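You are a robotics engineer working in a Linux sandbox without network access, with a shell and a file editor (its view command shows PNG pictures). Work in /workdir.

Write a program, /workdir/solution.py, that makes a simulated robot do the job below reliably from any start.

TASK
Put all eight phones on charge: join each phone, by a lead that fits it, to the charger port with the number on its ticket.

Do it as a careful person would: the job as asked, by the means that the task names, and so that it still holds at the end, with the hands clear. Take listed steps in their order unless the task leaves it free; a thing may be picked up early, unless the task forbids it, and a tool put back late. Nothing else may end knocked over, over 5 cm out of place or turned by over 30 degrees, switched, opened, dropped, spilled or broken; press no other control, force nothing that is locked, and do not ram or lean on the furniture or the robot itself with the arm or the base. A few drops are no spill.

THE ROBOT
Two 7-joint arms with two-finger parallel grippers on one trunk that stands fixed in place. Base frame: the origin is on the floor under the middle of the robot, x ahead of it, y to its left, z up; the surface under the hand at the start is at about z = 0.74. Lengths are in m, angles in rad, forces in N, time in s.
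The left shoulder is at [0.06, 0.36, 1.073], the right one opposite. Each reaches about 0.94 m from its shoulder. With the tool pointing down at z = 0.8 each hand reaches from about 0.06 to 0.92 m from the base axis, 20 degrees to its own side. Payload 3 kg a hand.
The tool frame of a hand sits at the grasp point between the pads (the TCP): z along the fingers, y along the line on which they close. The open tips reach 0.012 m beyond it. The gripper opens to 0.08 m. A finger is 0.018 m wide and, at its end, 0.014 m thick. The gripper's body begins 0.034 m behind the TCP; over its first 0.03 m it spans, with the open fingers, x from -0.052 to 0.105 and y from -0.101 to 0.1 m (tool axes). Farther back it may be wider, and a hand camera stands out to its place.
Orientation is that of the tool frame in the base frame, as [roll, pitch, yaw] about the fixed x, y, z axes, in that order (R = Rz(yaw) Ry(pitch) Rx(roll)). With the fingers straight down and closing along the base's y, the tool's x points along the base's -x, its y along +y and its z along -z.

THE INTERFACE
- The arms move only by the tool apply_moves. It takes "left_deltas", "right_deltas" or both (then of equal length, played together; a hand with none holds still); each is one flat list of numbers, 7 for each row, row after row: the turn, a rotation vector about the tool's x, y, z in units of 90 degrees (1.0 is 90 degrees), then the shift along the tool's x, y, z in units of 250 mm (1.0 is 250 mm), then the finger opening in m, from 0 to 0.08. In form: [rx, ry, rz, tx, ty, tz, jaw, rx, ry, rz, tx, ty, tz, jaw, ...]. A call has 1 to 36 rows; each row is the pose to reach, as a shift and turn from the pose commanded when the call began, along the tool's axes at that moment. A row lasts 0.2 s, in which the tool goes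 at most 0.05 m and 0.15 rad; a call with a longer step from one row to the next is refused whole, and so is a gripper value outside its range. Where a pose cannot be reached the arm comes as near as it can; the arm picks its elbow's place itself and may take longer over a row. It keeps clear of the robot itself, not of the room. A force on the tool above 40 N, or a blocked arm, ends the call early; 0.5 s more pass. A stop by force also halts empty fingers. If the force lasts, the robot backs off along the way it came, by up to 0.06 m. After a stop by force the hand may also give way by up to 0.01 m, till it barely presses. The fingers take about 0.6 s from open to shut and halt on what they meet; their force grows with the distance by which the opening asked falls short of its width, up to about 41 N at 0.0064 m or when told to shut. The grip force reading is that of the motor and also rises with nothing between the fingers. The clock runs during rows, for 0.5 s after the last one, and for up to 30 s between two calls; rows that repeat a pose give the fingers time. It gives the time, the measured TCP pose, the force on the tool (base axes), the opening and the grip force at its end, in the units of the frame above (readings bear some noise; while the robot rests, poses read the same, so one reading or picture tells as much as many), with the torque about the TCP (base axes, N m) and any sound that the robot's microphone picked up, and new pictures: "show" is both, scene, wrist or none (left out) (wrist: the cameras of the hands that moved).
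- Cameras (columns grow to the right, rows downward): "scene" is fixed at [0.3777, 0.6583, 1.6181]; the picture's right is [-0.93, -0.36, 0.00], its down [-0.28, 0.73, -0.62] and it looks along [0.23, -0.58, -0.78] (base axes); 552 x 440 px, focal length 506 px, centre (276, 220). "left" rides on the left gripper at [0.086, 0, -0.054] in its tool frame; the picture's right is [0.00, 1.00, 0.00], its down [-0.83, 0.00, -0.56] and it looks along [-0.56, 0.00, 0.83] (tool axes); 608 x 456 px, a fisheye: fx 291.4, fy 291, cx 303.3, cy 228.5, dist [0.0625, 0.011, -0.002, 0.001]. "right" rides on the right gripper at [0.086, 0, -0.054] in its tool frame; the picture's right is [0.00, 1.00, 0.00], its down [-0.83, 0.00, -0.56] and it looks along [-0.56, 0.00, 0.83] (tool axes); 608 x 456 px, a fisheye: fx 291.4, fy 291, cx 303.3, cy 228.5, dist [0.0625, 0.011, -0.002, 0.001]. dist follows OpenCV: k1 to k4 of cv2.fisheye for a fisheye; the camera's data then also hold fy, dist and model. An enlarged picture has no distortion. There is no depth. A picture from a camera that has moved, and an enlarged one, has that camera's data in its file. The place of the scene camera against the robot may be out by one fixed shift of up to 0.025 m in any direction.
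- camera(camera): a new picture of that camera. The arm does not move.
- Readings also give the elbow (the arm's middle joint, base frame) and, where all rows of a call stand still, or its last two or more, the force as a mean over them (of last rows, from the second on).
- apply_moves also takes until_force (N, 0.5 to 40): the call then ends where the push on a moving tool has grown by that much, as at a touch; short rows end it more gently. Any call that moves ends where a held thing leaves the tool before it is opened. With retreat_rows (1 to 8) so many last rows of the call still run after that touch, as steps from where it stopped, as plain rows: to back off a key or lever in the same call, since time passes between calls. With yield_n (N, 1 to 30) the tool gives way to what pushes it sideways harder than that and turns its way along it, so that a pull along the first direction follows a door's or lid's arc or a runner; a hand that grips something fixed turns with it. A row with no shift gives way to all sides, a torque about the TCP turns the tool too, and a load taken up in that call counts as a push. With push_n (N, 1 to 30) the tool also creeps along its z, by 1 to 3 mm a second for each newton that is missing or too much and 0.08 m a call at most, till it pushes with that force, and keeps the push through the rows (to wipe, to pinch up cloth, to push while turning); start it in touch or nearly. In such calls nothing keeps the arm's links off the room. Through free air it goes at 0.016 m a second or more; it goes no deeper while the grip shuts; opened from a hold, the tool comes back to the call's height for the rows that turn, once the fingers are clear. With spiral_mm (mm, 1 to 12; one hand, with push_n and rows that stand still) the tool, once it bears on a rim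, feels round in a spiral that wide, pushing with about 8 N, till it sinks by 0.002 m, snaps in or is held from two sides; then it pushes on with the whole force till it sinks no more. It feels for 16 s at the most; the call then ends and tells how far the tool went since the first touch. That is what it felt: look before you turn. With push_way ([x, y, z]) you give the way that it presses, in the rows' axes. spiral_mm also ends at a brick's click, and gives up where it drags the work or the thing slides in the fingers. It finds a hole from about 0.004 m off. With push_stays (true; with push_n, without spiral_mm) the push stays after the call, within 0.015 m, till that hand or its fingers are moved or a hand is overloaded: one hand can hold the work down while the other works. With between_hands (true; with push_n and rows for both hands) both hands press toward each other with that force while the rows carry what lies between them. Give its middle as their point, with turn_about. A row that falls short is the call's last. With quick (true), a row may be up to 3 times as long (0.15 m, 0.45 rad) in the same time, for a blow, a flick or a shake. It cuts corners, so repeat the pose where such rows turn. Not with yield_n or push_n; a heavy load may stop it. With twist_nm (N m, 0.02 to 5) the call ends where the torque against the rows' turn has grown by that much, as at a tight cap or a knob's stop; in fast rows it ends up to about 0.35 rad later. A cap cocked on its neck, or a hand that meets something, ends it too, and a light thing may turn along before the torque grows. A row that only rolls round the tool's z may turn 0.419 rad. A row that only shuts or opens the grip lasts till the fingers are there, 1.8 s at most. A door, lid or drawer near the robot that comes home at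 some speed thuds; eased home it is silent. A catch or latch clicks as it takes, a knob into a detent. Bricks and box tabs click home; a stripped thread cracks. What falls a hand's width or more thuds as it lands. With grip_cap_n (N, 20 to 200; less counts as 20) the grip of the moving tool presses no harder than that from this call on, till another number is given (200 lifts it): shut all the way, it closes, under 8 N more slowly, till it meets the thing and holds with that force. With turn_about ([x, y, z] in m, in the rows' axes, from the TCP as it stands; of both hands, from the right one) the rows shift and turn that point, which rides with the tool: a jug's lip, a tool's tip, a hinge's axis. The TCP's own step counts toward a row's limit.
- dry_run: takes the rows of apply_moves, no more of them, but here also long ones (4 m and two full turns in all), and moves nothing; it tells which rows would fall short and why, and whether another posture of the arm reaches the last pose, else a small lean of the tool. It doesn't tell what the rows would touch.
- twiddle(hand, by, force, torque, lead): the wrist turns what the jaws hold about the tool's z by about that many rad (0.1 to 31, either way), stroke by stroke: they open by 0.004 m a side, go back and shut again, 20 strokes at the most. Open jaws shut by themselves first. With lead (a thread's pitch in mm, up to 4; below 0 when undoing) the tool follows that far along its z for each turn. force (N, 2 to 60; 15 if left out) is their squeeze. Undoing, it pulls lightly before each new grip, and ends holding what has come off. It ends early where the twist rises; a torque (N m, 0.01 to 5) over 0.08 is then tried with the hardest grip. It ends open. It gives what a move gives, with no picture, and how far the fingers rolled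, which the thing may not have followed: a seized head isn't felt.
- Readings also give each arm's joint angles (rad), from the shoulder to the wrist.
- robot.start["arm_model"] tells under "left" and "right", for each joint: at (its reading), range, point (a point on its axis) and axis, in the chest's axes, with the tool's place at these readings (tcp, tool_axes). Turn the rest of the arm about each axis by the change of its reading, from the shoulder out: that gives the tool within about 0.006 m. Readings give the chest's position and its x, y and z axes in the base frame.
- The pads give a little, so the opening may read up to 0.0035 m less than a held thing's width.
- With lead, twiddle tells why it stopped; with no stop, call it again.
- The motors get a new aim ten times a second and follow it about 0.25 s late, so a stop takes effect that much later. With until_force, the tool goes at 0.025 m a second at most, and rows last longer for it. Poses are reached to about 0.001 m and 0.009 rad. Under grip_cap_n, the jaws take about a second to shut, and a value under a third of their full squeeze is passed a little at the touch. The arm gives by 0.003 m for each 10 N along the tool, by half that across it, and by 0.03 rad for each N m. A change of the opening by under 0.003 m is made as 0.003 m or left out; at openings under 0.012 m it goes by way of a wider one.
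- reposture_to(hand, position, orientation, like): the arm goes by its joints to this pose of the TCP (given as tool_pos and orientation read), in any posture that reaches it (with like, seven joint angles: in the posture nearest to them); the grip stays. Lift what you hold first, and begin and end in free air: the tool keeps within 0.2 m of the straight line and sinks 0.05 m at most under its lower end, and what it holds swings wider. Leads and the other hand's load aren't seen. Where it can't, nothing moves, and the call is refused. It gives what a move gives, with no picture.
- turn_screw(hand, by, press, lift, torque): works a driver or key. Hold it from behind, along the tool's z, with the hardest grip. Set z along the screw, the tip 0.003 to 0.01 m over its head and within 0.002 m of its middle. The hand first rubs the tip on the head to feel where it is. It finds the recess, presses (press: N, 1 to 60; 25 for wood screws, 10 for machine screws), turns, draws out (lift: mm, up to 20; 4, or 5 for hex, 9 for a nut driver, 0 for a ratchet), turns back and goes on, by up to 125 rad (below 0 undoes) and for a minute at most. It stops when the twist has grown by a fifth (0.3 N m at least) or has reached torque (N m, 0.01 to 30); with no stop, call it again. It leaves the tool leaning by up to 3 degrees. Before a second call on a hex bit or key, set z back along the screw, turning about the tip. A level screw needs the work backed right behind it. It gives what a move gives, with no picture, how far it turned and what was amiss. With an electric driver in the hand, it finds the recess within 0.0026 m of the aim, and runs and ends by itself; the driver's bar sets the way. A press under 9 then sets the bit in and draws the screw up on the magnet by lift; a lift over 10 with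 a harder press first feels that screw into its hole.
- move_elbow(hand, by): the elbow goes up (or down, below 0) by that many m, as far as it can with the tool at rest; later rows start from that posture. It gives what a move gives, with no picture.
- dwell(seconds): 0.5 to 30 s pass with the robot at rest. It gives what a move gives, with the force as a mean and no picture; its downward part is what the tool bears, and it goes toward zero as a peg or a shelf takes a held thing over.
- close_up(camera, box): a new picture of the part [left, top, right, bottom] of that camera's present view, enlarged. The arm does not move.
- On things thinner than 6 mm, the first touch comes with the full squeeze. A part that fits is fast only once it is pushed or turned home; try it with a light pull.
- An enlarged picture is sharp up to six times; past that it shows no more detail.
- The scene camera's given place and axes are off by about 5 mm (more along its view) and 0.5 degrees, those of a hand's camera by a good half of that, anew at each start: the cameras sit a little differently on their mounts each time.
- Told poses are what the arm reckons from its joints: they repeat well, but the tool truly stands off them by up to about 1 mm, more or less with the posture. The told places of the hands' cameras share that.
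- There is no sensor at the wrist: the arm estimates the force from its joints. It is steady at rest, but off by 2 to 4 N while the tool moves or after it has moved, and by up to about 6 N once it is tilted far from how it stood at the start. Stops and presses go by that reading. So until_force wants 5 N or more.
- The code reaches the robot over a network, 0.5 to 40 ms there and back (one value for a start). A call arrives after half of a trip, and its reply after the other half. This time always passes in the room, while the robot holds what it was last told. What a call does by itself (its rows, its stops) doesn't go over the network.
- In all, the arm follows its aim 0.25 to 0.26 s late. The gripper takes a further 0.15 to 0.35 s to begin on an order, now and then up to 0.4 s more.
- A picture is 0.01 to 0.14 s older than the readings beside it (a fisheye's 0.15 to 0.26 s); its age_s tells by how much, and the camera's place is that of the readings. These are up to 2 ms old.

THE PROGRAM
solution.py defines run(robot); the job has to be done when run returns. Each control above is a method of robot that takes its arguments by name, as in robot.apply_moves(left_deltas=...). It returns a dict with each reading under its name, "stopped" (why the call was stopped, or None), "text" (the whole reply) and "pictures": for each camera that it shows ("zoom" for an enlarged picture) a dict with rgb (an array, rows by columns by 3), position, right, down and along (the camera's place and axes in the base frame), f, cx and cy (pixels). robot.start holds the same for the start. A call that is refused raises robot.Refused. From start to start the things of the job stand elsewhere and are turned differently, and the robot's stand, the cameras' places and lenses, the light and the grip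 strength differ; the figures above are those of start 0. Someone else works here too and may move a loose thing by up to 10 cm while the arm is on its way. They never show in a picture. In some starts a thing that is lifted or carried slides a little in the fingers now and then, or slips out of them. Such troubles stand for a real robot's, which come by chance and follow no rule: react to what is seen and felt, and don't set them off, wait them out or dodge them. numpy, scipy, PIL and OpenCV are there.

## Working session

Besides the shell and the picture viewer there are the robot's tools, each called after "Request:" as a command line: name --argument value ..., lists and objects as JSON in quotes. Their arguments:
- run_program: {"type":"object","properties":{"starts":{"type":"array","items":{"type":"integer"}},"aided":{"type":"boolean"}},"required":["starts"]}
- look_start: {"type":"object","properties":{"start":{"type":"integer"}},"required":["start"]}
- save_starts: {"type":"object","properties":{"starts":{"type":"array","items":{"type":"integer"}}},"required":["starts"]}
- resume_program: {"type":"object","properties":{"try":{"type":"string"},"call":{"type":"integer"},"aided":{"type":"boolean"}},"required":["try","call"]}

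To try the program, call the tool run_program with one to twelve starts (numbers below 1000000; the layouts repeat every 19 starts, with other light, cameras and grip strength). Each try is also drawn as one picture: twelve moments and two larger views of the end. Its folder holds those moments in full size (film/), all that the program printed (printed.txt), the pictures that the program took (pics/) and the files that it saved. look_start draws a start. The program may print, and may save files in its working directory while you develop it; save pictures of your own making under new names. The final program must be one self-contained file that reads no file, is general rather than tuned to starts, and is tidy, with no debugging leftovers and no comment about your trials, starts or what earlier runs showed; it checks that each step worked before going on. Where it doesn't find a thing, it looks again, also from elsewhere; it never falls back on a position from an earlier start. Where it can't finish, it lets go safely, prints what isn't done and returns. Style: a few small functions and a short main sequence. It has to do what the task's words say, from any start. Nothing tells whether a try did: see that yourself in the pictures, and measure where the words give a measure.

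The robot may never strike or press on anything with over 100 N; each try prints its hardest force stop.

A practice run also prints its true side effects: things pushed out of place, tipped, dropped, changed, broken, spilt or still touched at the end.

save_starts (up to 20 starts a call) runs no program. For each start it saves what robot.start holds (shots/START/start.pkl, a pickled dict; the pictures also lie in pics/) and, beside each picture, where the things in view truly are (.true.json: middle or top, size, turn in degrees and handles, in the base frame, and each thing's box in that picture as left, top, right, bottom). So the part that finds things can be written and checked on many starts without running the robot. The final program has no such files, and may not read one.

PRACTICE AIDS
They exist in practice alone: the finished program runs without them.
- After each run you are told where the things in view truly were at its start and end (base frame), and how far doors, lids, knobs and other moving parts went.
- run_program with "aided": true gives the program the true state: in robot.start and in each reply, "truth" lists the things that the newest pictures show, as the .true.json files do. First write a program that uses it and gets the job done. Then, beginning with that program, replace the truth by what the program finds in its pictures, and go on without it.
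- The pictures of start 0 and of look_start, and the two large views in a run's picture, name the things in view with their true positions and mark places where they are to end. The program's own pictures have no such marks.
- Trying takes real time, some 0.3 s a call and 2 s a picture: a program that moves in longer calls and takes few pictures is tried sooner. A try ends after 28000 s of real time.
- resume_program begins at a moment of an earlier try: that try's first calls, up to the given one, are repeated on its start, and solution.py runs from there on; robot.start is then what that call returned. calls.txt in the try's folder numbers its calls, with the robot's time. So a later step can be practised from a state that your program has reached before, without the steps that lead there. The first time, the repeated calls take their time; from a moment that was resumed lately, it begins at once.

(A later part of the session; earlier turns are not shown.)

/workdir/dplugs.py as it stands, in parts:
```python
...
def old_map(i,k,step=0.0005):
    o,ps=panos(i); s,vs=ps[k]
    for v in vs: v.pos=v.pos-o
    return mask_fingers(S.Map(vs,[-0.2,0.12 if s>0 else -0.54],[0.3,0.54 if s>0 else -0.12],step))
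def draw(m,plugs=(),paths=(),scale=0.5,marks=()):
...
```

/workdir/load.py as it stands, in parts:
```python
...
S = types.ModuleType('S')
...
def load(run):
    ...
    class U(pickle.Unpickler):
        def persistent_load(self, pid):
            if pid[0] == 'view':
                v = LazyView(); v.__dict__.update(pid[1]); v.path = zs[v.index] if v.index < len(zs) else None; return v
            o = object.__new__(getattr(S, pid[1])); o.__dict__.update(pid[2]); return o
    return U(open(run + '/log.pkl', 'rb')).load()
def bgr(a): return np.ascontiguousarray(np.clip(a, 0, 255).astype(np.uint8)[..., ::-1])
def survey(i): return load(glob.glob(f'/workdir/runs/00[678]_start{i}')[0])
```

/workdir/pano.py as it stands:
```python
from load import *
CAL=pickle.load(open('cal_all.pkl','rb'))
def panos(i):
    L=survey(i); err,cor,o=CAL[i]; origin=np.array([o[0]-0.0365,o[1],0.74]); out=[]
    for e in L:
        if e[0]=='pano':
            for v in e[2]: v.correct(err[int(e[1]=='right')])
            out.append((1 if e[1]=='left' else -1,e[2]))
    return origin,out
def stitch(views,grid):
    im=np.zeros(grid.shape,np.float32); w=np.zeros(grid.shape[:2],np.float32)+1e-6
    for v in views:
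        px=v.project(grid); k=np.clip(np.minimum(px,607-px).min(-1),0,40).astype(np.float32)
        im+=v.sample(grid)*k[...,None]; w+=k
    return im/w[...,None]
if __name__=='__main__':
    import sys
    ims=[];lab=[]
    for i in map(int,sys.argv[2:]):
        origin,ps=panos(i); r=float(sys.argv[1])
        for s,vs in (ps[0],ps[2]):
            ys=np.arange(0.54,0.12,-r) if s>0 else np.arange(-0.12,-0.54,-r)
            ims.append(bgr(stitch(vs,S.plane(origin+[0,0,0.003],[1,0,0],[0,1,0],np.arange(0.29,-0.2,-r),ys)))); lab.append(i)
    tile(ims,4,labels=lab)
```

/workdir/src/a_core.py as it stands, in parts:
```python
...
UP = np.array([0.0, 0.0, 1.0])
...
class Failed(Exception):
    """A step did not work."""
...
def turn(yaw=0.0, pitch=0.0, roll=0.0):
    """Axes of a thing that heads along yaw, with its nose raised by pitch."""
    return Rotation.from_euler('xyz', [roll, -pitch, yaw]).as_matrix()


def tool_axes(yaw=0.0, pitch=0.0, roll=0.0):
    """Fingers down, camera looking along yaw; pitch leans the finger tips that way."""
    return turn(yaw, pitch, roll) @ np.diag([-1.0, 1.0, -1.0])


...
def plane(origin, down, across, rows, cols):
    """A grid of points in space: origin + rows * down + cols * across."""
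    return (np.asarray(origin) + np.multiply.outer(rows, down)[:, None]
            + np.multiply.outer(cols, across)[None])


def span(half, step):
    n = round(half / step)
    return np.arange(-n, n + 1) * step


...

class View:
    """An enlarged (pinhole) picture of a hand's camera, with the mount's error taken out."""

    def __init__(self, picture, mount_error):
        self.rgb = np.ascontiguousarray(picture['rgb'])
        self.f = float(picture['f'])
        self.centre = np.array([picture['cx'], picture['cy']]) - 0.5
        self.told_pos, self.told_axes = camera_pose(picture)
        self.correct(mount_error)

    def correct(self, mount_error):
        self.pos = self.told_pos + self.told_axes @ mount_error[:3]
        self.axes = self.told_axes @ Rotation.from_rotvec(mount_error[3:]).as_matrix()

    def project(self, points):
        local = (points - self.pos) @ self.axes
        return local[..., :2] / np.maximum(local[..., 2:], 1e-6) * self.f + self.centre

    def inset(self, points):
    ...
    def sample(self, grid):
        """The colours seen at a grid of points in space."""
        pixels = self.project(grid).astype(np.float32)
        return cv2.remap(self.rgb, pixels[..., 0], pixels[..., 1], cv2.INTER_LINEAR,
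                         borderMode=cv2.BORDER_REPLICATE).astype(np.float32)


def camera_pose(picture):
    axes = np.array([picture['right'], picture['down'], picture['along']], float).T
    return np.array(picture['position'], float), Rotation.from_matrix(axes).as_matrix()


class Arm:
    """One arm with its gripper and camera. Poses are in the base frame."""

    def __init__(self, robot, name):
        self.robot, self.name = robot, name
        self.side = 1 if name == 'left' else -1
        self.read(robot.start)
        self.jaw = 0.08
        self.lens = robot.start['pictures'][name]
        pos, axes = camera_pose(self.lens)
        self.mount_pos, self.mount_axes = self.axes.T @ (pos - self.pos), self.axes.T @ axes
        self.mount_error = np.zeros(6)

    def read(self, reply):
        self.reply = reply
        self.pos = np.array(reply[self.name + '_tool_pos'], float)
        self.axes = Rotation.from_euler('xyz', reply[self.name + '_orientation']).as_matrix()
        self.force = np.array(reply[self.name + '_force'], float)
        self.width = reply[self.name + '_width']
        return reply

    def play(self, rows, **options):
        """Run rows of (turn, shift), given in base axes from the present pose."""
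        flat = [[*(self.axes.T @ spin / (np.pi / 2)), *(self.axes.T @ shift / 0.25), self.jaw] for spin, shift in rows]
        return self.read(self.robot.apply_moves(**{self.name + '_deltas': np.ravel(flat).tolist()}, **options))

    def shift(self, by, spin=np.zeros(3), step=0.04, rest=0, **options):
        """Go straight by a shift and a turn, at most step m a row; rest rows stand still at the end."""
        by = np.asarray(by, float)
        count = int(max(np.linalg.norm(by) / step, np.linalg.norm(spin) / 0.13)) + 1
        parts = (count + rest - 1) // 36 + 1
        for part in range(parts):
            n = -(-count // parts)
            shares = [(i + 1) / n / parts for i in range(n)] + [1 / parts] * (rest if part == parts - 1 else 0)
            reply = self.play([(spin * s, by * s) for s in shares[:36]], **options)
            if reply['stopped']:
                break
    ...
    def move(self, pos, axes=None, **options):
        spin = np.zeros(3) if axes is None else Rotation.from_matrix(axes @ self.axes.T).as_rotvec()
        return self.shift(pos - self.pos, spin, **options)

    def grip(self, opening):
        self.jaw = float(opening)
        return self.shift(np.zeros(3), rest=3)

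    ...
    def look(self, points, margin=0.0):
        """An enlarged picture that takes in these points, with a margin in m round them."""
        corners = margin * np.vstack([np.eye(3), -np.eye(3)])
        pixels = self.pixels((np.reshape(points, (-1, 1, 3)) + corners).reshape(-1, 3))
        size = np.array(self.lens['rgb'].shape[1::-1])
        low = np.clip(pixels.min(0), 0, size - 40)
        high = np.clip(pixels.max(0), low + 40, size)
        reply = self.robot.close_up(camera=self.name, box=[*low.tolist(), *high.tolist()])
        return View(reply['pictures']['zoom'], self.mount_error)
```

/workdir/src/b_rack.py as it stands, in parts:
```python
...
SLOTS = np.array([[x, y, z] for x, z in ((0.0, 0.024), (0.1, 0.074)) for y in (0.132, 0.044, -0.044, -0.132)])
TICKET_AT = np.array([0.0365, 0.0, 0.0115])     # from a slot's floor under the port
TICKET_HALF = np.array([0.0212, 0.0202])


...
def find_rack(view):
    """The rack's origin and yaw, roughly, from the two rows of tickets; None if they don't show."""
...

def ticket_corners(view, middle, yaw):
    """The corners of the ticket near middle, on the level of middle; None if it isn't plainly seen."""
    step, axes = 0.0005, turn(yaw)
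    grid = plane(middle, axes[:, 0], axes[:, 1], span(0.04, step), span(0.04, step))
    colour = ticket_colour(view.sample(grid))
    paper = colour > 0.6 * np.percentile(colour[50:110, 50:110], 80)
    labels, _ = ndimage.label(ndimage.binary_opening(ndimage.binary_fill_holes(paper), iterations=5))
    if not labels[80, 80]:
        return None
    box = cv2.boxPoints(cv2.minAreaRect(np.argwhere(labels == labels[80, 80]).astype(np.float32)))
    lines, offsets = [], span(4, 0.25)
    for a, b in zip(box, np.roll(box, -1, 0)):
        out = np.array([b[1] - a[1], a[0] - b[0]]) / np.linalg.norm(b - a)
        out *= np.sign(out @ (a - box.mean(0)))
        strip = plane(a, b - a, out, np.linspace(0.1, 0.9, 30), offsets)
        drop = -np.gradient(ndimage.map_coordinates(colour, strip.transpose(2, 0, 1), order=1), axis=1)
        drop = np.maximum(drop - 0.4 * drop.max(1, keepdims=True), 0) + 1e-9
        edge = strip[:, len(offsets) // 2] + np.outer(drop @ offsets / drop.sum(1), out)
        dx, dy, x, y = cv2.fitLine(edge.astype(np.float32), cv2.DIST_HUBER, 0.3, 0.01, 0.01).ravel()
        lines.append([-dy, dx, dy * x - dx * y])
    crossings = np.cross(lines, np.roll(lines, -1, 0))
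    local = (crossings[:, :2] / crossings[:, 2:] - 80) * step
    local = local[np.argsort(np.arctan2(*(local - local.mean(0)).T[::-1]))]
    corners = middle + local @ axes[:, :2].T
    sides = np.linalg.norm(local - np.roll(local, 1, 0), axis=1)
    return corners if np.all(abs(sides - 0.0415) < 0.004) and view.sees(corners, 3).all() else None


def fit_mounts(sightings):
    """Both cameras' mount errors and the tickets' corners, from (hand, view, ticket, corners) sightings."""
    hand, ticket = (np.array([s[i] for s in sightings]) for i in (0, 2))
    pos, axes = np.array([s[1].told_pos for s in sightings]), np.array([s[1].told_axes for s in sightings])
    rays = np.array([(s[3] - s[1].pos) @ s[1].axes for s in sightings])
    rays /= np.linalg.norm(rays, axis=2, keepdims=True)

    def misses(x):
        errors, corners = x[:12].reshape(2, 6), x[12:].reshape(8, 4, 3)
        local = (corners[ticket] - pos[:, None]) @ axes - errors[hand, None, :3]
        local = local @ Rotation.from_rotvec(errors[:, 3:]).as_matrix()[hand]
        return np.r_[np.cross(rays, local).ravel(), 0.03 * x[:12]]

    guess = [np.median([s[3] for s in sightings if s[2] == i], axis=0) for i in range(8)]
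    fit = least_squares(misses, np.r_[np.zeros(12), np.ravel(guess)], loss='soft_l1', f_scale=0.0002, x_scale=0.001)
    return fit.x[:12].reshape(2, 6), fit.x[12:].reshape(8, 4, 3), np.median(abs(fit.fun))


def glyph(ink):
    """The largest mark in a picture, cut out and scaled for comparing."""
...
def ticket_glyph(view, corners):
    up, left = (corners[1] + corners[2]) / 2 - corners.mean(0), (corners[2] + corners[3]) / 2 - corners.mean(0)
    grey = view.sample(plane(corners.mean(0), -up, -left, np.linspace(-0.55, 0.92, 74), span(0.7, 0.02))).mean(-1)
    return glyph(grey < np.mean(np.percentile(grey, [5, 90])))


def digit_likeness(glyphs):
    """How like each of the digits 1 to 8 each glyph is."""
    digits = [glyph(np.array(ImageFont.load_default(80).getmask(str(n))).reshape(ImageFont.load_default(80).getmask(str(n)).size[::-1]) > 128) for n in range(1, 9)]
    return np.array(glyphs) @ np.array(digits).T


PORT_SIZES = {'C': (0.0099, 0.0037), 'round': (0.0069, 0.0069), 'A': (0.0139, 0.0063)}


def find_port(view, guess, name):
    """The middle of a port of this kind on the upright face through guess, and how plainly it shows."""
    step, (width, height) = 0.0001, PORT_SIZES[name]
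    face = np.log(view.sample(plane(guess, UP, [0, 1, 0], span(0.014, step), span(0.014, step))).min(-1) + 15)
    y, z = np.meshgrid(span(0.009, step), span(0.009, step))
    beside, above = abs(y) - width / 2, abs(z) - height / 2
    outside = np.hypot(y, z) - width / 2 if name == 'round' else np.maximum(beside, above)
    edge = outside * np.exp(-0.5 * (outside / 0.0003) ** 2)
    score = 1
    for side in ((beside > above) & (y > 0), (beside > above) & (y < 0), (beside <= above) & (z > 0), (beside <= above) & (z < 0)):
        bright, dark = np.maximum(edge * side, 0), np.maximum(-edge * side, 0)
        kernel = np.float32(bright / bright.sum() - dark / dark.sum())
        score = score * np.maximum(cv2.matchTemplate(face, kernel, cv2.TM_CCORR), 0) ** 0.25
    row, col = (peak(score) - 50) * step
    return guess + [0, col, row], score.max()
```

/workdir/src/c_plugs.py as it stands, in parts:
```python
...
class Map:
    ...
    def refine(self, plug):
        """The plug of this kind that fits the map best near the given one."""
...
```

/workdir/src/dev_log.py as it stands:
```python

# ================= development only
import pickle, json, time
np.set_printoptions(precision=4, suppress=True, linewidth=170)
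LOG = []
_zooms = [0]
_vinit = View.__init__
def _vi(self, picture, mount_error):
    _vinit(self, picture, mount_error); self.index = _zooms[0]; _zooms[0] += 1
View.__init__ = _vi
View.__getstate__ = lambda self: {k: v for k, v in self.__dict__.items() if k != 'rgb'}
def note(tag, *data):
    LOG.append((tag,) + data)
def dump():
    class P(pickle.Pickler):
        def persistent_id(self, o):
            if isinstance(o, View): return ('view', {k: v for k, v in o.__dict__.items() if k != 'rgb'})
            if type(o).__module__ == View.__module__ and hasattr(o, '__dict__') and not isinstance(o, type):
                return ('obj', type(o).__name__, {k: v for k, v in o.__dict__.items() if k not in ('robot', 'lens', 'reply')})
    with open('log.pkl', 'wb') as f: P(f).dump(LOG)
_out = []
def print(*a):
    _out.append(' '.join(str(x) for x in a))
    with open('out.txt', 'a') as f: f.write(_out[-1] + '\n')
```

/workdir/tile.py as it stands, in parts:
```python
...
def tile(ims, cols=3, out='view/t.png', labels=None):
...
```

```bash
cd /workdir && cat > /tmp/a.py <<'E'
import sys; sys.path.insert(0,'/workdir')
from pano import *
ims=[]
for i in (0,5):
    L=survey(i); err,cor,o=CAL[i]; origin=np.array([o[0]-0.0365,o[1],0.74])
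    for e in L:
        if e[0]=='port' and e[3]=='ch':
            e[2].correct(err[int(e[1]=='right')]); v=e[2]; print(v.pos-origin)
            im=bgr(v.rgb)
            for y in np.arange(-.112,.113,.032):
                cv2.circle(im,tuple(np.int32(v.project(origin+[.222,y,.136]))),3,(0,0,255))
            ims.append(im[::-1,::-1])
tile(ims[:3],3)
G=pickle.load(open('/tmp/G.pkl','rb'))
E
python /tmp/a.py
```

```text
[0.0872 0.0801 0.2201]
[ 0.0909 -0.0817  0.2176]
[0.0873 0.0774 0.2098]
[ 0.0857 -0.0831  0.2131]
```

View /workdir/view/t.png

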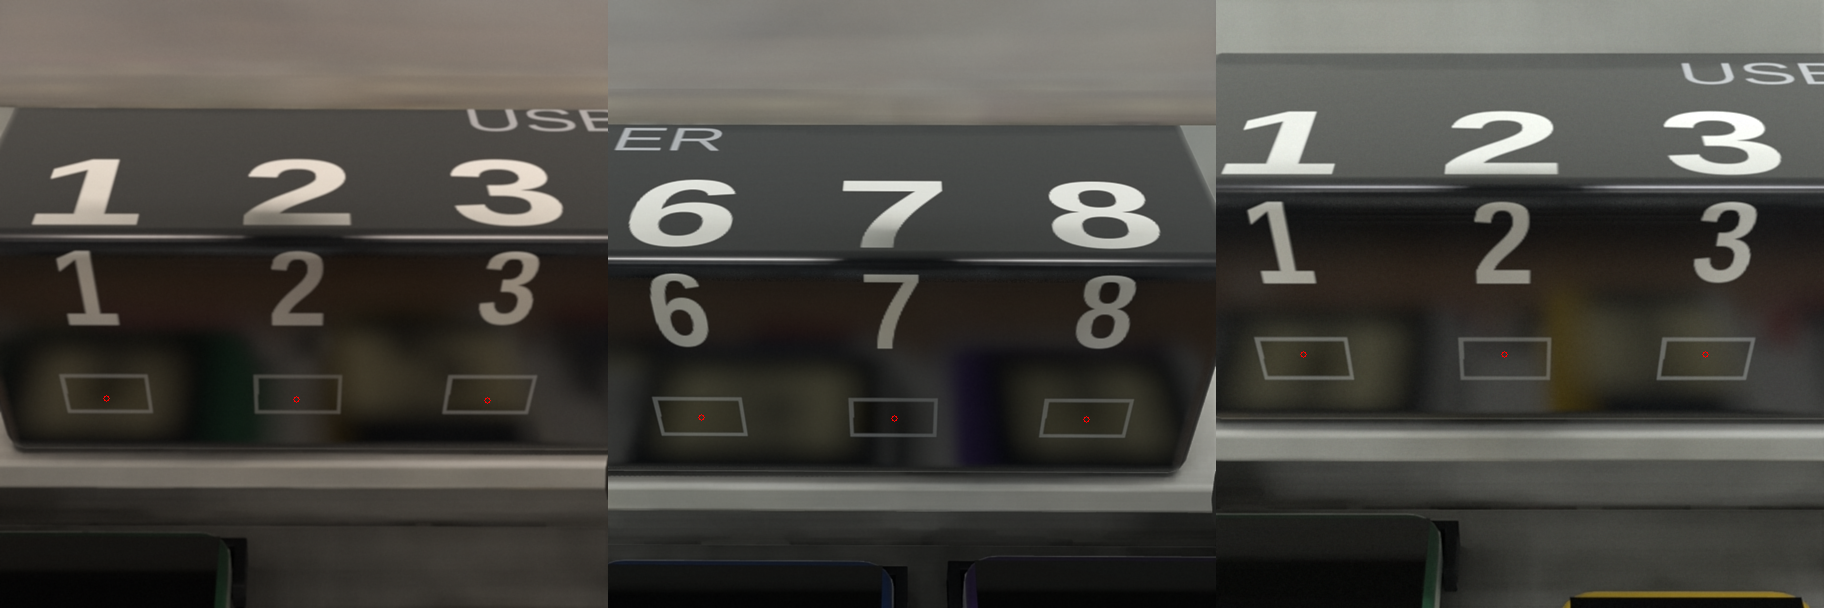

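```bash
cd /workdir && sed -i "s/'A': (0.0139, 0.0063)/'A': (0.0127, 0.0052)/" src/b_rack.py && cat > /tmp/a.py <<'E'
import sys; sys.path.insert(0,'/workdir')
from pano import *
res={}
for i in range(19):
    L=survey(i); err,cor,o=CAL[i]; origin=np.array([o[0]-0.0365,o[1],0.74])
    for e in L:
        if e[0]=='port' and e[3]=='ch':
            e[2].correct(err[int(e[1]=='right')]); P=np.array(e[4])
            for y in np.sign(P[1])*np.array([.048,.08,.112]):
                p,s=S.find_port(e[2],origin+[P[0],y,P[2]],'A'); res.setdefault(('ch',round(y,3)),[]).append([*(p-origin)[1:]*1000,s,0])
np.set_printoptions(precision=2)
for k,v in res.items(): v=np.array(v); print(k,'mean',v.mean(0),'min',v.min(0),'max',v.max(0))
# digit bitmaps
L=survey(3); err,cor,o=CAL[3]; vs=[e[2] for e in L if e[0]=='cal']
for j,v in enumerate(vs): v.correct(err[j//6])
rows=[]
for k in np.argsort([3,1,6,8,4,2,7,5]):
    c=cor[k]; v=vs[0] if k%4<2 else vs[6]
    up, left = (c[1] + c[2]) / 2 - c.mean(0), (c[2] + c[3]) / 2 - c.mean(0)
    grey = v.sample(S.plane(c.mean(0), -up, -left, np.linspace(-0.55, 0.92, 148), S.span(0.7, 0.01))).mean(-1)
    ink=grey<np.mean(np.percentile(grey,[5,90])); lab,_=S.ndimage.label(ink); r,cc=np.nonzero(lab==np.argmax(np.bincount(lab[lab>0])))
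    rows.append(cv2.resize(np.float32(ink[r.min():r.max()+1,cc.min():cc.max()+1]),(7,9),interpolation=cv2.INTER_AREA)>0.45)
for r in range(9): print('  '.join(''.join('#' if a else '.' for a in g[r]) for g in rows))
G=pickle.load(open('/tmp/G.pkl','rb'))
D=np.array([S.glyph(np.kron(g,np.ones((4,4)))>0) for g in rows])
sc=G@D.T; print(sc.mean(0)[np.argsort([3,1,6,8,4,2,7,5])]); print((sc.argmax(2)+1==[3,1,6,8,4,2,7,5]).all(), np.min(np.sort(sc,2)[...,-1]-np.sort(sc,2)[...,-2]))
E
python /tmp/a.py
```

```text
('ch', np.float64(0.048)) mean [ 47.85 135.82   0.53   0.  ] min [ 47.43 135.08   0.39   0.  ] max [ 48.45 136.95   0.7    0.  ]
('ch', np.float64(0.08)) mean [ 79.88 135.82   0.39   0.  ] min [ 79.28 135.07   0.29   0.  ] max [ 80.39 136.86   0.54   0.  ]
('ch', np.float64(0.112)) mean [111.86 135.84   0.52   0.  ] min [111.06 135.1    0.44   0.  ] max [112.37 136.81   0.62   0.  ]
('ch', np.float64(-0.048)) mean [-48.23 135.79   0.63   0.  ] min [-48.85 134.75   0.47   0.  ] max [-46.93 136.9    0.88   0.  ]
('ch', np.float64(-0.08)) mean [-80.22 135.74   0.59   0.  ] min [-80.84 134.66   0.39   0.  ] max [-79.   136.88   0.79   0.  ]
('ch', np.float64(-0.112)) mean [-112.17  135.72    0.56    0.  ] min [-112.84  134.6     0.41    0.  ] max [-111.1   136.93    0.66    0.  ]
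..###..  .#####.  .#####.  ...###.  .#####.  ..####.  #######  .#####.
#####..  ###.###  ###.###  ...###.  ###....  .##.###  ....###  ###.###
#..##..  ##...##  .#...##  ..####.  ##.....  ##.....  ....##.  ##...##
...##..  ....###  ....##.  .##.##.  ######.  ##.##..  ....##.  .##.##.
...##..  ...###.  ..####.  .#..##.  ###.###  #######  ...##..  .#####.
...##..  ..###..  .....##  ##..##.  .....##  ##...##  ..##...  ##...##
...##..  .##....  ##...##  #######  .....##  ##...##  ..##...  ##...##
..###..  #######  ###.###  ....##.  ###.###  .##.###  ..##...  ###.###
#######  #######  .#####.  ....##.  .#####.  ..####.  .###...  .#####.
[[ 0.93  0.39  0.03 -0.15  0.05 -0.21  0.24 -0.19]
 [ 0.4   0.93  0.53 -0.2  -0.03 -0.13  0.45  0.28]
 [ 0.21  0.58  0.93  0.01  0.38  0.35  0.22  0.71]
 [-0.03 -0.26  0.01  0.96 -0.2   0.14 -0.06  0.06]
 [-0.    0.03  0.47 -0.14  0.92  0.6  -0.13  0.55]
 [-0.15 -0.06  0.43  0.12  0.64  0.93 -0.24  0.7 ]
 [ 0.32  0.43  0.23 -0.12 -0.22 -0.22  0.94 -0.02]
 [-0.17  0.25  0.72  0.09  0.47  0.62 -0.08  0.94]]
True 0.20474839
```

```bash
cd /workdir && cat > ik.py <<'E'
from pano import *
from scipy.spatial.transform import Rotation as Ro
def model(i,name):
    st=pickle.load(open(f'/workdir/shots/{i}/start.pkl','rb')); return st,st['arm_model'][name]
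def fk(st,m,q):
    J=m['joints'] if isinstance(m,dict) and 'joints' in m else m
    R=np.eye(3); p=np.zeros(3)
    for j,a in zip(J,q):
        r=Ro.from_rotvec(np.array(j['axis'])*(a-j['at'])).as_matrix(); pt=np.array(j['point'])
        p=p+R@(pt-r@pt); R=R@r
    C=np.array(st['chest axes']).T
    return np.array(st['chest position'])+C@(p+R@np.array(m['tcp'])), C@R@np.array(m['tool_axes']).T
def ik(st,m,pos,axes,q0=None):
    J=m['joints']; lo,hi=np.array([j['range'] for j in J]).T; q0=np.array([j['at'] for j in J]) if q0 is None else q0
    def f(q):
        p,R=fk(st,m,q); return np.r_[p-pos,0.2*Ro.from_matrix(R@axes.T).as_rotvec(),1e-4*(q-q0)]
    r=S.least_squares(f,q0,bounds=(lo+.03,hi-.03)); return np.linalg.norm(r.fun[:6]),r.x
if __name__=='__main__':
    st,m=model(0,'left'); print(m.keys()); print([j['range'] for j in m['joints']])
    for i in range(19):
        o=CAL[i][2]; o=np.array([o[0]-0.0365,o[1],0.74]); out=[]
        for name,s in(('left',1),('right',-1)):
            st,m=model(i,name)
            for P in([0.212,s*0.016,0.144],[0.212,s*0.048,0.144],[0.26,s*0.3,0.0125]):
                for pitch in (0,5,10,15,20,25,30):
                    e,q=ik(st,m,o+P,S.tool_axes(0,np.radians(pitch)))
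                    if e<3e-4 and q[3]>0.55: break
                out.append(f'{pitch:2d}({q[3]:.2f})')
        print(i,o[:2],*out)
E
python ik.py
```

```text
dict_keys(['at', 'range', 'point', 'axis', 'slides', 'tcp', 'tool_axes'])Traceback (most recent call last):
  File "/workdir/ik.py", line 19, in <module>
    st,m=model(0,'left'); print(m.keys()); print([j['range'] for j in m['joints']])
                                                                      ~^^^^^^^^^^
KeyError: 'joints'
```

```bash
cd /workdir && python - <<'E'
p='/workdir/ik.py'; s=open(p).read()
s=s.replace("return st,st['arm_model'][name]","m=dict(st['arm_model'][name]); m['joints']=[{k:m[k][j] for k in('at','range','point','axis')} for j in range(7)]; return st,m")
s=s.replace("print(m.keys()); ","print(fk(st,m,m['at']),st['left_tool_pos']); ")
open(p,'w').write(s)
E
python ik.py
```

```text
(array([0.6692, 0.1913, 1.1161]), array([[-1.    , -0.0007, -0.    ],
       [-0.0007,  1.    ,  0.0001],
       [ 0.    ,  0.0001, -1.    ]])) [0.6692, 0.1912, 1.1161]
[[-2.86234, 2.86234], [-1.72788, 1.72788], [-2.86234, 2.86234], [0.10472, 3.03687], [-2.86234, 2.86234], [-0.57596, 3.12414], [-3.64774, 2.07694]]
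0 [ 0.5249 -0.0237]  0(1.11)  0(1.23)  0(1.34)  0(1.28)  0(1.37)  0(1.37)
1 [ 0.574  -0.0251]  5(0.78)  0(0.74)  0(0.94)  0(0.86)  0(1.01)  0(0.98)
2 [ 0.3736 -0.0254]  0(1.85)  0(1.93)  0(2.06)  0(1.97)  0(2.04)  0(2.08)
3 [ 0.4753 -0.0745]  0(1.24)  0(1.36)  0(1.58)  0(1.66)  0(1.72)  0(1.65)
4 [ 0.4739 -0.0257]  0(1.42)  0(1.52)  0(1.63)  0(1.57)  0(1.64)  0(1.65)
5 [ 0.4256 -0.0245]  0(1.65)  0(1.73)  0(1.85)  0(1.77)  0(1.84)  0(1.87)
6 [ 0.424  -0.0749]  0(1.51)  0(1.61)  0(1.82)  0(1.88)  0(1.94)  0(1.88)
7 [ 0.5749 -0.0256]  5(0.76)  0(0.72)  0(0.92)  0(0.86)  0(1.01)  0(0.97)
8 [ 0.4731 -0.0238]  0(1.43)  0(1.52)  0(1.63)  0(1.57)  0(1.64)  0(1.66)
9 [ 0.4253 -0.0754]  0(1.50)  0(1.60)  0(1.82)  0(1.88)  0(1.93)  0(1.88)
10 [ 0.4754 -0.0263]  0(1.41)  0(1.51)  0(1.62)  0(1.56)  0(1.63)  0(1.65)
11 [ 0.3742 -0.1243]  0(1.55)  0(1.66)  0(1.97)  0(2.15)  0(2.19)  0(2.07)
12 [ 0.3748 -0.1236]  0(1.55)  0(1.66)  0(1.97)  0(2.14)  0(2.19)  0(2.07)
13 [ 0.5748 -0.0261]  5(0.75)  0(0.71)  0(0.92)  0(0.86)  0(1.01)  0(0.97)
14 [ 0.5252 -0.0745]  0(0.82)  0(1.03)  0(1.29)  0(1.41)  0(1.48)  0(1.38)
15 [ 0.5743 -0.0266]  5(0.76)  0(0.72)  0(0.93)  0(0.87)  0(1.02)  0(0.98)
16 [ 0.4743 -0.1245]  0(1.00)  0(1.17)  0(1.53)  0(1.76)  0(1.80)  0(1.64)
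17 [ 0.4739 -0.0251]  0(1.43)  0(1.52)  0(1.63)  0(1.56)  0(1.64)  0(1.65)
18 [ 0.5244 -0.026 ]  0(1.11)  0(1.23)  0(1.35)  0(1.29)  0(1.38)  0(1.38)
```

```bash
cd /workdir
python - <<'E'
p='/workdir/src/a_core.py'; s=open(p).read()
a=s.index("class View:"); 
s=s[:a]+'''class View:
    """An enlarged (pinhole) picture of a hand's camera, with the mount's error taken out."""

    def __init__(self, picture, arm):
        self.rgb = np.ascontiguousarray(picture['rgb'])
        self.f = float(picture['f'])
        self.centre = np.array([picture['cx'], picture['cy']]) - 0.5
        self.told_pos, self.told_axes = arm.camera_pose(picture)
        self.correct(arm.mount_error)

'''+s[s.index("    def correct(self"):]
a=s.index("def camera_pose(picture)"); b=s.index("    def play(self")
s=s[:a]+'''class Arm:
    """One arm with its gripper and camera. Poses are in the frame set by use_frame, at first the base frame."""

    def __init__(self, robot, name):
        self.robot, self.name, self.side = robot, name, 1 if name == 'left' else -1
        self.reply, self.lens = robot.start, robot.start['pictures'][name]
        self.jaw = 0.08
        self.use_frame(np.zeros(3), np.eye(3))
        pos, axes = self.camera_pose(self.lens)
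        self.mount_pos, self.mount_axes = self.axes.T @ (pos - self.pos), self.axes.T @ axes
        self.mount_error = np.zeros(6)

    def use_frame(self, origin, axes):
        self.origin, self.frame = origin, axes
        self.read(self.reply)

    def camera_pose(self, picture):
        axes = Rotation.from_matrix(np.array([picture['right'], picture['down'], picture['along']], float).T)
        return (picture['position'] - self.origin) @ self.frame, self.frame.T @ axes.as_matrix()

    def read(self, reply):
        self.reply = reply
        self.pos = (reply[self.name + '_tool_pos'] - self.origin) @ self.frame
        self.axes = self.frame.T @ Rotation.from_euler('xyz', reply[self.name + '_orientation']).as_matrix()
        self.force = reply[self.name + '_force'] @ self.frame
        self.width = reply[self.name + '_width']
        return reply

'''+s[b:]
s=s.replace("given in base axes from","given in the frame's axes from").replace("View(reply['pictures']['zoom'], self.mount_error)","View(reply['pictures']['zoom'], self)")
open(p,'w').write(s)

p='/workdir/src/b_rack.py'; s=open(p).read()
a=s.index("def digit_likeness"); b=s.index("PORT_SIZES")
s=s[:a]+'''def read_tickets(glyphs):
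    """The numbers 1 to 8, shared out among the tickets' glyphs by their likeness."""
    drawn = np.array([[c == '#' for c in row] for row in DIGITS.split()]).reshape(9, 8, 7)
    digits = [glyph(np.kron(drawn[:, n], np.ones((4, 4))) > 0) for n in range(8)]
    return linear_sum_assignment(np.array(glyphs) @ np.array(digits).T, maximize=True)[1] + 1


'''+s[s.index("def find_port"):]
s=s.replace('''TICKET_HALF = np.array([0.0212, 0.0202])
''','''PORT_HEIGHTS = {'C': 0.0053, 'round': 0.0077}   # over a slot's floor
PORT_SIZES = {'C': (0.0099, 0.0037), 'round': (0.0069, 0.0069), 'A': (0.0127, 0.0052)}
CHARGER_PORTS = np.array([[0.222, 0.112 - 0.032 * i, 0.136] for i in range(8)])
DIGITS = """
..###..  .#####.  .#####.  ...###.  .#####.  ..####.  #######  .#####.
#####..  ###.###  ###.###  ...###.  ###....  .##.###  ....###  ###.###
#..##..  ##...##  .#...##  ..####.  ##.....  ##.....  ....##.  ##...##
...##..  ....###  ....##.  .##.##.  ######.  ##.##..  ....##.  .##.##.
...##..  ...###.  ..####.  .#..##.  ###.###  #######  ...##..  .#####.
...##..  ..###..  .....##  ##..##.  .....##  ##...##  ..##...  ##...##
...##..  .##....  ##...##  #######  .....##  ##...##  ..##...  ##...##
..###..  #######  ###.###  ....##.  ###.###  .##.###  ..##...  ###.###
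#######  #######  .#####.  ....##.  .#####.  ..####.  .###...  .#####.
"""
''')
s+='''

def park(arm):
    """Take the hand up and out to its own side."""
    place = ([0.42, arm.side * 0.45, 1.1] - arm.origin) @ arm.frame
    if arm.pos[2] < place[2] - 0.12:
        arm.shift((place[2] - 0.1 - arm.pos[2]) * UP)
    arm.move(place, arm.frame.T @ tool_axes())


def locate_rack(arms):
    """Find the rack from above and make it the arms' frame."""
    left, right = arms
    park(right)
    for x, y, z in ((0.48, 0.0, 1.12), (0.42, 0.08, 1.2), (0.54, -0.05, 1.2)):
        left.move(np.array([x, y, z]), tool_axes(0, -0.15), rest=1)
        score, origin, yaw = find_rack(left.look([[0.33, 0.32, 0.78], [0.33, -0.38, 0.78], [0.8, 0.32, 0.8], [0.8, -0.38, 0.8]]))
        if score > 30:
            for arm in arms:
                arm.use_frame(origin, turn(yaw))
            return
    raise Failed('the rack of phones was not found')


def sight_tickets(arm):
    """Look at the tickets from several sides; gives (hand, view, ticket, corners) for each one plainly seen."""
    sightings = []
    for x, y, z, yaw, pitch, roll in ((0.08, 0.04, 0.24, 0, 0, 0), (0.06, 0.04, 0.22, -1.1, 0, 0), (0.06, 0.04, 0.22, 0, 0, 0.35),
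                                      (0.06, 0, 0.22, 1, 0, 0), (0.03, 0.1, 0.17, 0, 0.2, 0), (0.06, 0.1, 0.2, 0, -0.25, -0.3)):
        arm.move(np.array([x, arm.side * y, z]), tool_axes(arm.side * yaw, pitch, arm.side * roll), rest=2)
        view = arm.look(SLOTS + TICKET_AT, 0.03)
        for ticket, middle in enumerate(SLOTS + TICKET_AT):
            corners = ticket_corners(view, middle)
            if corners is not None:
                sightings.append((int(arm.side < 0), view, ticket, corners))
    park(arm)
    return sightings


def calibrate(arms):
    """Set both cameras and the rack's frame right by the tickets, and read the tickets' numbers."""
    sightings = sight_tickets(arms[0]) + sight_tickets(arms[1])
    if len({ticket for _, _, ticket, _ in sightings}) < 8:
        raise Failed('not all eight tickets were seen')
    errors, corners = fit_mounts(sightings)
    middles = corners.mean(1)
    skew = np.polyfit(middles[:, 1], (middles - SLOTS)[:, 0], 1)[0]
    offset = (middles - (SLOTS + TICKET_AT) @ turn(-skew).T).mean(0) * [1, 1, 0]
    for arm, error in zip(arms, errors):
        arm.mount_error = error
        arm.use_frame(arm.origin + arm.frame @ offset, arm.frame @ turn(-skew))
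    return read_tickets([np.mean([ticket_glyph(view, seen) for _, view, i, seen in sightings if i == ticket], axis=0)
                         for ticket in range(8)])
'''
s=s.replace("def ticket_corners(view, middle, yaw):","def ticket_corners(view, middle):").replace("    step, axes = 0.0005, turn(yaw)\n    grid = plane(middle, axes[:, 0], axes[:, 1],","    step = 0.0005\n    grid = plane(middle, [1, 0, 0], [0, 1, 0],").replace("corners = middle + local @ axes[:, :2].T","corners = middle + np.c_[local, np.zeros(4)]")
s=s.replace("fit.x[12:].reshape(8, 4, 3), np.median(abs(fit.fun))","fit.x[12:].reshape(8, 4, 3)")
open(p,'w').write(s)

p='/workdir/src/dev_log.py'; s=open(p).read()
s=s.replace("def _vi(self, picture, mount_error):\n    _vinit(self, picture, mount_error)","def _vi(self, picture, arm):\n    _vinit(self, picture, arm)")
s=s.replace("            if type(o).__module__ == View","            if isinstance(o, Kind): return ('kind', KINDS.index(o))\n            if type(o).__module__ == View")
s+='''def save_state(arms, extra=None):
    pickle.dump(([(a.origin, a.frame, a.mount_error, a.mount_pos, a.mount_axes, {k: v for k, v in a.lens.items()}) for a in arms], extra), open('state.pkl', 'wb'))
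def load_state(robot, run):
    st, extra = pickle.load(open('/workdir/runs/%s/state.pkl' % run, 'rb')); arms = []
    for name, (o, f, e, mp, ma, lens) in zip(('left', 'right'), st):
        a = Arm.__new__(Arm); a.robot, a.name, a.side = robot, name, 1 if name == 'left' else -1
        a.reply, a.lens, a.mount_error, a.mount_pos, a.mount_axes = robot.start, lens, e, mp, ma
        a.use_frame(o, f); a.jaw = round(a.width, 3); arms.append(a)
    return arms, extra
'''
open(p,'w').write(s)
p='/workdir/load.py'; s=open(p).read()
s=s.replace("            o = object.__new__","            if pid[0] == 'kind': return S.KINDS[pid[1]]\n            o = object.__new__")
open(p,'w').write(s)
E
cat > src/x_exp1.py <<'E'

def overview(arm):
    arm.move(np.array([0.11, arm.side * 0.335, 0.39]), tool_axes(0, -0.35), rest=2)
    ys = np.sort(arm.side * np.array([0.12, 0.335, 0.55]))
    views = [arm.look([[x, y, 0] for x in xs for y in pair], 0.004) for xs in ((-0.2, 0.05), (0.05, 0.3)) for pair in (ys[:2], ys[1:])]
    m = Map(views, [-0.2, ys[0]], [0.3, ys[2]], 0.0005)
    plugs = [p for p in m.plugs() if p.score > 2]
    note('over', arm.side, views, plugs)
    return m, plugs

def rackview(arm):
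    arm.move(np.array([0.12, arm.side * 0.1, 0.36]), tool_axes(0, -0.25), rest=2)
    note('rackview', arm.look([[x, arm.side * y, z] for x, z in ((-0.14, 0), (0.23, 0.14)) for y in (-0.06, 0.25)]))

def take(arm, plug):
    arm.jaw = plug.kind.width + 0.009
    axes = tool_axes(plug.heading)
    arm.move(plug.pos * [1, 1, 0] + 0.16 * UP, axes)
    arm.move(plug.pos * [1, 1, 0] + 0.06 * UP, axes, rest=2)
    view = arm.look(plug.pos, 0.04)
    p = Map([view], plug.pos[:2] - 0.045, plug.pos[:2] + 0.045, 0.00025).refine(plug)
    note('close', view, p); print('close', p.kind.name, p.pos - plug.pos, p.heading - plug.heading, p.score)
    at = p.pos * [1, 1, 0] - 0.002 * p.axes[:, 0]
    arm.move(at + 0.024 * UP, tool_axes(p.heading))
    r = arm.move(at + 0.0128 * UP, tool_axes(p.heading), until_force=8, rest=1)
    arm.grip(0)
    print('grip', r['stopped'], arm.pos - at, arm.width, arm.force)
    tip = arm.axes.T @ (p.pos + (BODY + p.kind.tip) * p.axes[:, 0] - arm.pos)
    tip[1] = 0
    arm.shift(0.04 * UP, rest=1)
    note('hand', arm.look(arm.pos + arm.axes @ tip * 0.5, 0.025), p.kind, arm.pos, arm.axes, tip)
    return tip

def insert(arm, tip, port, name):
    axes = tool_axes()
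    at = port - axes @ tip
    high = max(at[2] + 0.04, 0.11)
    arm.shift((high - arm.pos[2]) * UP)
    r = arm.move(np.array([at[0] - 0.015, at[1], high]), axes, step=0.03); print('carry', r['stopped'], arm.force)
    r = arm.move(at - [0.008, 0, 0], axes, step=0.02, rest=2); print('stand', r['stopped'], arm.force)
    view = arm.look(port - [0.008, 0, 0], 0.022); seen, score = find_port(view, port, name)
    note('port', view, arm.pos, arm.axes, tip, port); print('port', seen - port, score)
    r = arm.move(at + [0.003, 0, 0], axes, until_force=6, step=0.005); print('touch', r['stopped'], arm.pos - at, arm.force)
    t = r['time']
    r = arm.shift(np.zeros(3), rest=1, push_n=24, push_way=(arm.axes.T @ [1, 0, 0]).tolist(), spiral_mm=3)
    print('push', r['stopped'], arm.pos - at, arm.force, r['time'] - t, [l for l in r['text'].split('\n') if 'heard' in l or 'went' in l])
    arm.shift([-0.001, 0, 0], rest=2); print('eased', arm.pos - at, arm.force)
    arm.grip(arm.width + 0.005); print('open', arm.width, arm.pos - at, arm.force)
    r = arm.shift([-0.003, 0, 0.05], step=0.02)
    note('done', arm.look(port - [0.02, 0, 0], 0.04))
    arm.shift([-0.02, 0, max(0.22 - arm.pos[2], 0)])

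def near(plugs, name, x, y):
    return min((p for p in plugs if p.kind.name == name), key=lambda p: np.hypot(p.pos[0] - x, p.pos[1] - y))

def run(robot):
    try:
        arms = [Arm(robot, 'left'), Arm(robot, 'right')]
        locate_rack(arms)
        print(calibrate(arms), arms[0].origin, arms[0].frame[1, 0]); save_state(arms)
        L = arms[0]
        for slot, number, name, c, a in ((4, 4, 'C', (0.055, 0.285), (0.127, 0.30)), (5, 2, 'round', (0.085, 0.39), (0.155, 0.415))):
            m, plugs = overview(L); print([(p.kind.name, p.pos[:2], round(p.score, 1)) for p in plugs])
            insert(L, take(L, near(plugs, name, *c)), SLOTS[slot] + PORT_HEIGHTS[name] * UP, name)
            rackview(L)
            m, plugs = overview(L)
            insert(L, take(L, near([p for p in plugs if p.kind.shade == (name == 'round')], 'A', *a)), CHARGER_PORTS[number - 1], 'A')
            rackview(L)
    finally: dump()
E
cat src/[a-c]_*.py src/dev_log.py src/x_exp1.py > solution.py; python -c "import solution"
```

```text
(no output)
```

Request:
run_program --starts '[0]'

```text
start 0: the program ran to its end; ended at 178 s after 135 calls; force stops 0; side effects: none; picture: runs/009_start0/film.png
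truly, at the start (base frame, m): short white lead middle [0.493, 0.303, 0.742]; white usb a plug middle [0.651, 0.277, 0.744], turned -104.0 degrees; white usb c plug middle [0.578, 0.262, 0.743], turned -104.0 degrees; short white lead middle [0.606, -0.263, 0.743]; white usb a plug middle [0.757, -0.306, 0.744], turned -107.0 degrees; white usb c plug middle [0.684, -0.316, 0.743], turned -107.0 degrees; short black lead middle [0.517, 0.392, 0.742]; black usb a plug middle [0.677, 0.391, 0.744], turned -95.0 degrees; black round plug middle [0.609, 0.365, 0.745], turned -95.0 degrees; short white lead middle [0.598, -0.329, 0.742]; white usb a plug middle [0.75, -0.38, 0.744], turned -113.0 degrees; white usb c plug middle [0.676, -0.383, 0.743], turned -113.0 degrees; short white lead middle [0.629, 0.41, 0.743]; white usb a plug middle [0.777, 0.359, 0.744], turned -109.0 degrees; white usb c plug middle [0.704, 0.351, 0.743], turned -109.0 degrees; short black lead middle [0.481, -0.249, 0.742]
truly, at the end (base frame, m): short white lead middle [0.575, 0.085, 0.798]; white usb a plug middle [0.735, -0.009, 0.876], turned -90.0 degrees; white usb c plug middle [0.593, 0.243, 0.746], turned 133.0 degrees; short white lead middle [0.606, -0.263, 0.743]; white usb a plug middle [0.757, -0.306, 0.744], turned -107.0 degrees; white usb c plug middle [0.684, -0.316, 0.743], turned -107.0 degrees; short black lead middle [0.584, 0.091, 0.808]; black usb a plug middle [0.735, 0.055, 0.876], turned -89.0 degrees; black round plug middle [0.613, 0.019, 0.822], turned -90.0 degrees; short white lead middle [0.598, -0.329, 0.742]; white usb a plug middle [0.75, -0.38, 0.744], turned -113.0 degrees; white usb c plug middle [0.676, -0.383, 0.743], turned -113.0 degrees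; short white lead middle [0.619, 0.212, 0.758]; white usb a plug middle [0.726, 0.309, 0.745], turned -45.0 degrees; white usb c plug middle [0.668, 0.294, 0.744], turned -26.0 degrees; short black lead middle [0.481, -0.249, 0.742]
```

```bash
cd /workdir && cat runs/009_start0/out.txt | cut -c1-330; cat > show.py <<'E'
from dplugs import *
import sys
def omap(e,step=0.0005):
    ys=np.sort(e[1]*np.array([0.12,0.55])); return S.Map(e[2],[-0.2,ys[0]],[0.3,ys[1]],step)
def up(v,k=1.0): return np.ascontiguousarray(cv2.resize(bgr(v.rgb)[::-1,::-1],None,fx=k,fy=k,interpolation=cv2.INTER_AREA))
if __name__=='__main__':
    L=load(glob.glob(f'/workdir/runs/{sys.argv[1]}*')[0]); tags=sys.argv[2].split(','); ims=[]
    k=float(sys.argv[4]) if len(sys.argv)>4 else 0.7
    for e in L:
        if e[0] not in tags: continue
        if e[0]=='over': ims.append(draw(omap(e),e[3],scale=0.6*k))
        else: ims.append(up(e[1],k))
    tile(ims,int(sys.argv[3]))
E
python show.py 009 over,rackview 4
```

```text
[3 1 6 8 4 2 7 5] [ 0.525  -0.0239  0.74  ] 0.0019731513099077017
[('A', array([0.1525, 0.416 ]), np.float64(6.5)), ('A', array([0.1269, 0.3015]), np.float64(6.0)), ('A', array([0.2527, 0.384 ]), np.float64(6.0)), ('A', array([0.1957, 0.3035]), np.float64(5.9)), ('C', array([0.1808, 0.3754]), np.float64(4.1)), ('C', array([0.1418, 0.2555]), np.float64(3.8)), ('round', array([0.0848, 0.39  ]), 
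close C [-0.0025  0.0009  0.    ] 0.0038343084087388846 2.4655797481536865
grip None [0.0006 0.0075 0.1407] 0.0 [ 0.397  -1.5008  0.1   ]
carry None [0.6012 0.5988 0.3   ]
stand None [ 0.099  -0.5002  0.2   ]
port [ 0.     -0.0002  0.0007] 0.9628562
touch None [0.0034 0.0001 0.0001] [-0.301  -0.4994 -0.1   ]
push None [ 0.0833  0.0001 -0.0001] [-0.0026 -1.3     0.2   ] 12.5 []
eased [ 0.0824 -0.0004  0.    ] [-0.0024 -1.2    -0.3   ]
open 0.0041 [ 0.0824 -0.0003  0.    ] [-0.2024 -1.1996 -0.1   ]
close A [-0.0009  0.0004  0.    ] 0.005188219539592254 6.39170503616333
grip stopped in row 2 (left hand): the force on the tool changed by as much as was asked; the commanded pose now lies on the row's line, as far along as the tool got [ 0.0001 -0.0001  0.0156] 0.0148 [-0.0018 -0.9    -0.1   ]
carry None [ 0.301   0.4994 -0.5   ]
stand None [-0.4     0.0008  0.2   ]
port [ 0.     -0.0005  0.0001] 0.2275567
touch stopped in row 3 (left hand): the force on the tool changed by as much as was asked; the commanded pose now lies on the row's line, as far along as the tool got [ 0.0011 -0.0006  0.0002] [ 1.5014  0.697  -1.3   ]
push stopped in row 2 (left hand): it sank and bears again, or is held from two sides; the commanded pose is now the measured one [ 0.0094 -0.0017  0.0009] [-4.9982  0.9099  1.    ] 4.0 ['the left tool went since the first touch: [0.0072, -0.0002, 0.0006]', 'heard: snap']
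eased [ 0.0094 -0.0017  0.0009] [-0.5014 -0.699  -0.1   ]
open 0.0197 [ 0.0094 -0.0017  0.0008] [ 0.5974 -1.3012 -0.3   ]
[('A', array([0.1527, 0.4169]), np.float64(6.4)), ('A', array([0.1981, 0.3037]), np.float64(6.1)), ('A', array([0.2531, 0.3847]), np.float64(6.0)), ('C', array([0.0753, 0.2643]), np.float64(4.2)), ('C', array([0.1809, 0.3762]), np.float64(4.2)), ('C', array([0.1417, 0.2562]), np.float64(3.9)), ('round', array([0.0848, 0.3908]), 
close round [ 0.0004 -0.0008  0.    ] -0.0004555898924580859 3.1056313514709473
grip None [-0.0005  0.0014  0.0154] 0.0084 [1.1024 1.1978 5.1   ]
carry None [ 0.3018  0.8994 -0.1   ]
stand None [ 1.1002  0.0978 -0.6   ]
port [ 0.     -0.0001  0.0005] 0.24803847
touch None [ 0.002  -0.0006 -0.    ] [-2.9018 -0.8943 -1.4   ]
push stopped in row 2 (left hand): it sank and bears again, or is held from two sides; the commanded pose is now the measured one [ 0.0101 -0.001   0.0011] [-1.5982  0.9032 -0.8   ] 3.8000000000000114 ['the left tool went since the first touch: [0.0073, -0.0005, 0.0012]', 'heard: snap']
eased [ 0.0101 -0.001   0.0011] [-0.8974  1.3018 -1.1   ]
open 0.0133 [ 0.0096 -0.0011  0.0011] [-0.3984  0.8008 -1.3   ]
close A [ 0.     -0.0009  0.    ] 0.011103294853318069 5.363192081451416
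grip None [-0.0004 -0.      0.0131] 0.0151 [ 0.0984 -0.8002  1.1   ]
carry None [0.3012 0.5994 0.2   ]
stand None [ 0.1004  0.1998 -0.1   ]
port [ 0.     -0.0005 -0.0001] 0.35906798
touch stopped in row 3 (left hand): the force on the tool changed by as much as was asked; the commanded pose now lies on the row's line, as far along as the tool got [ 0.0026 -0.0008 -0.0005] [-0.5004 -0.199   0.3   ]
push stopped in row 2 (left hand): it sank and bears again, or is held from two sides; the commanded pose is now the measured one [ 0.0099 -0.0015 -0.0002] [-0.2012 -0.5996 -0.6   ] 9.0 ['the left tool went since the first touch: [0.0064, -0.0005, 0.0003]', 'heard: snap']
eased [ 0.0099 -0.0015 -0.0002] [-0.002 -1.    -0.7  ]
open 0.02 [ 0.0097 -0.0015 -0.0003] [ 0.299  -0.5006  0.    ]
```

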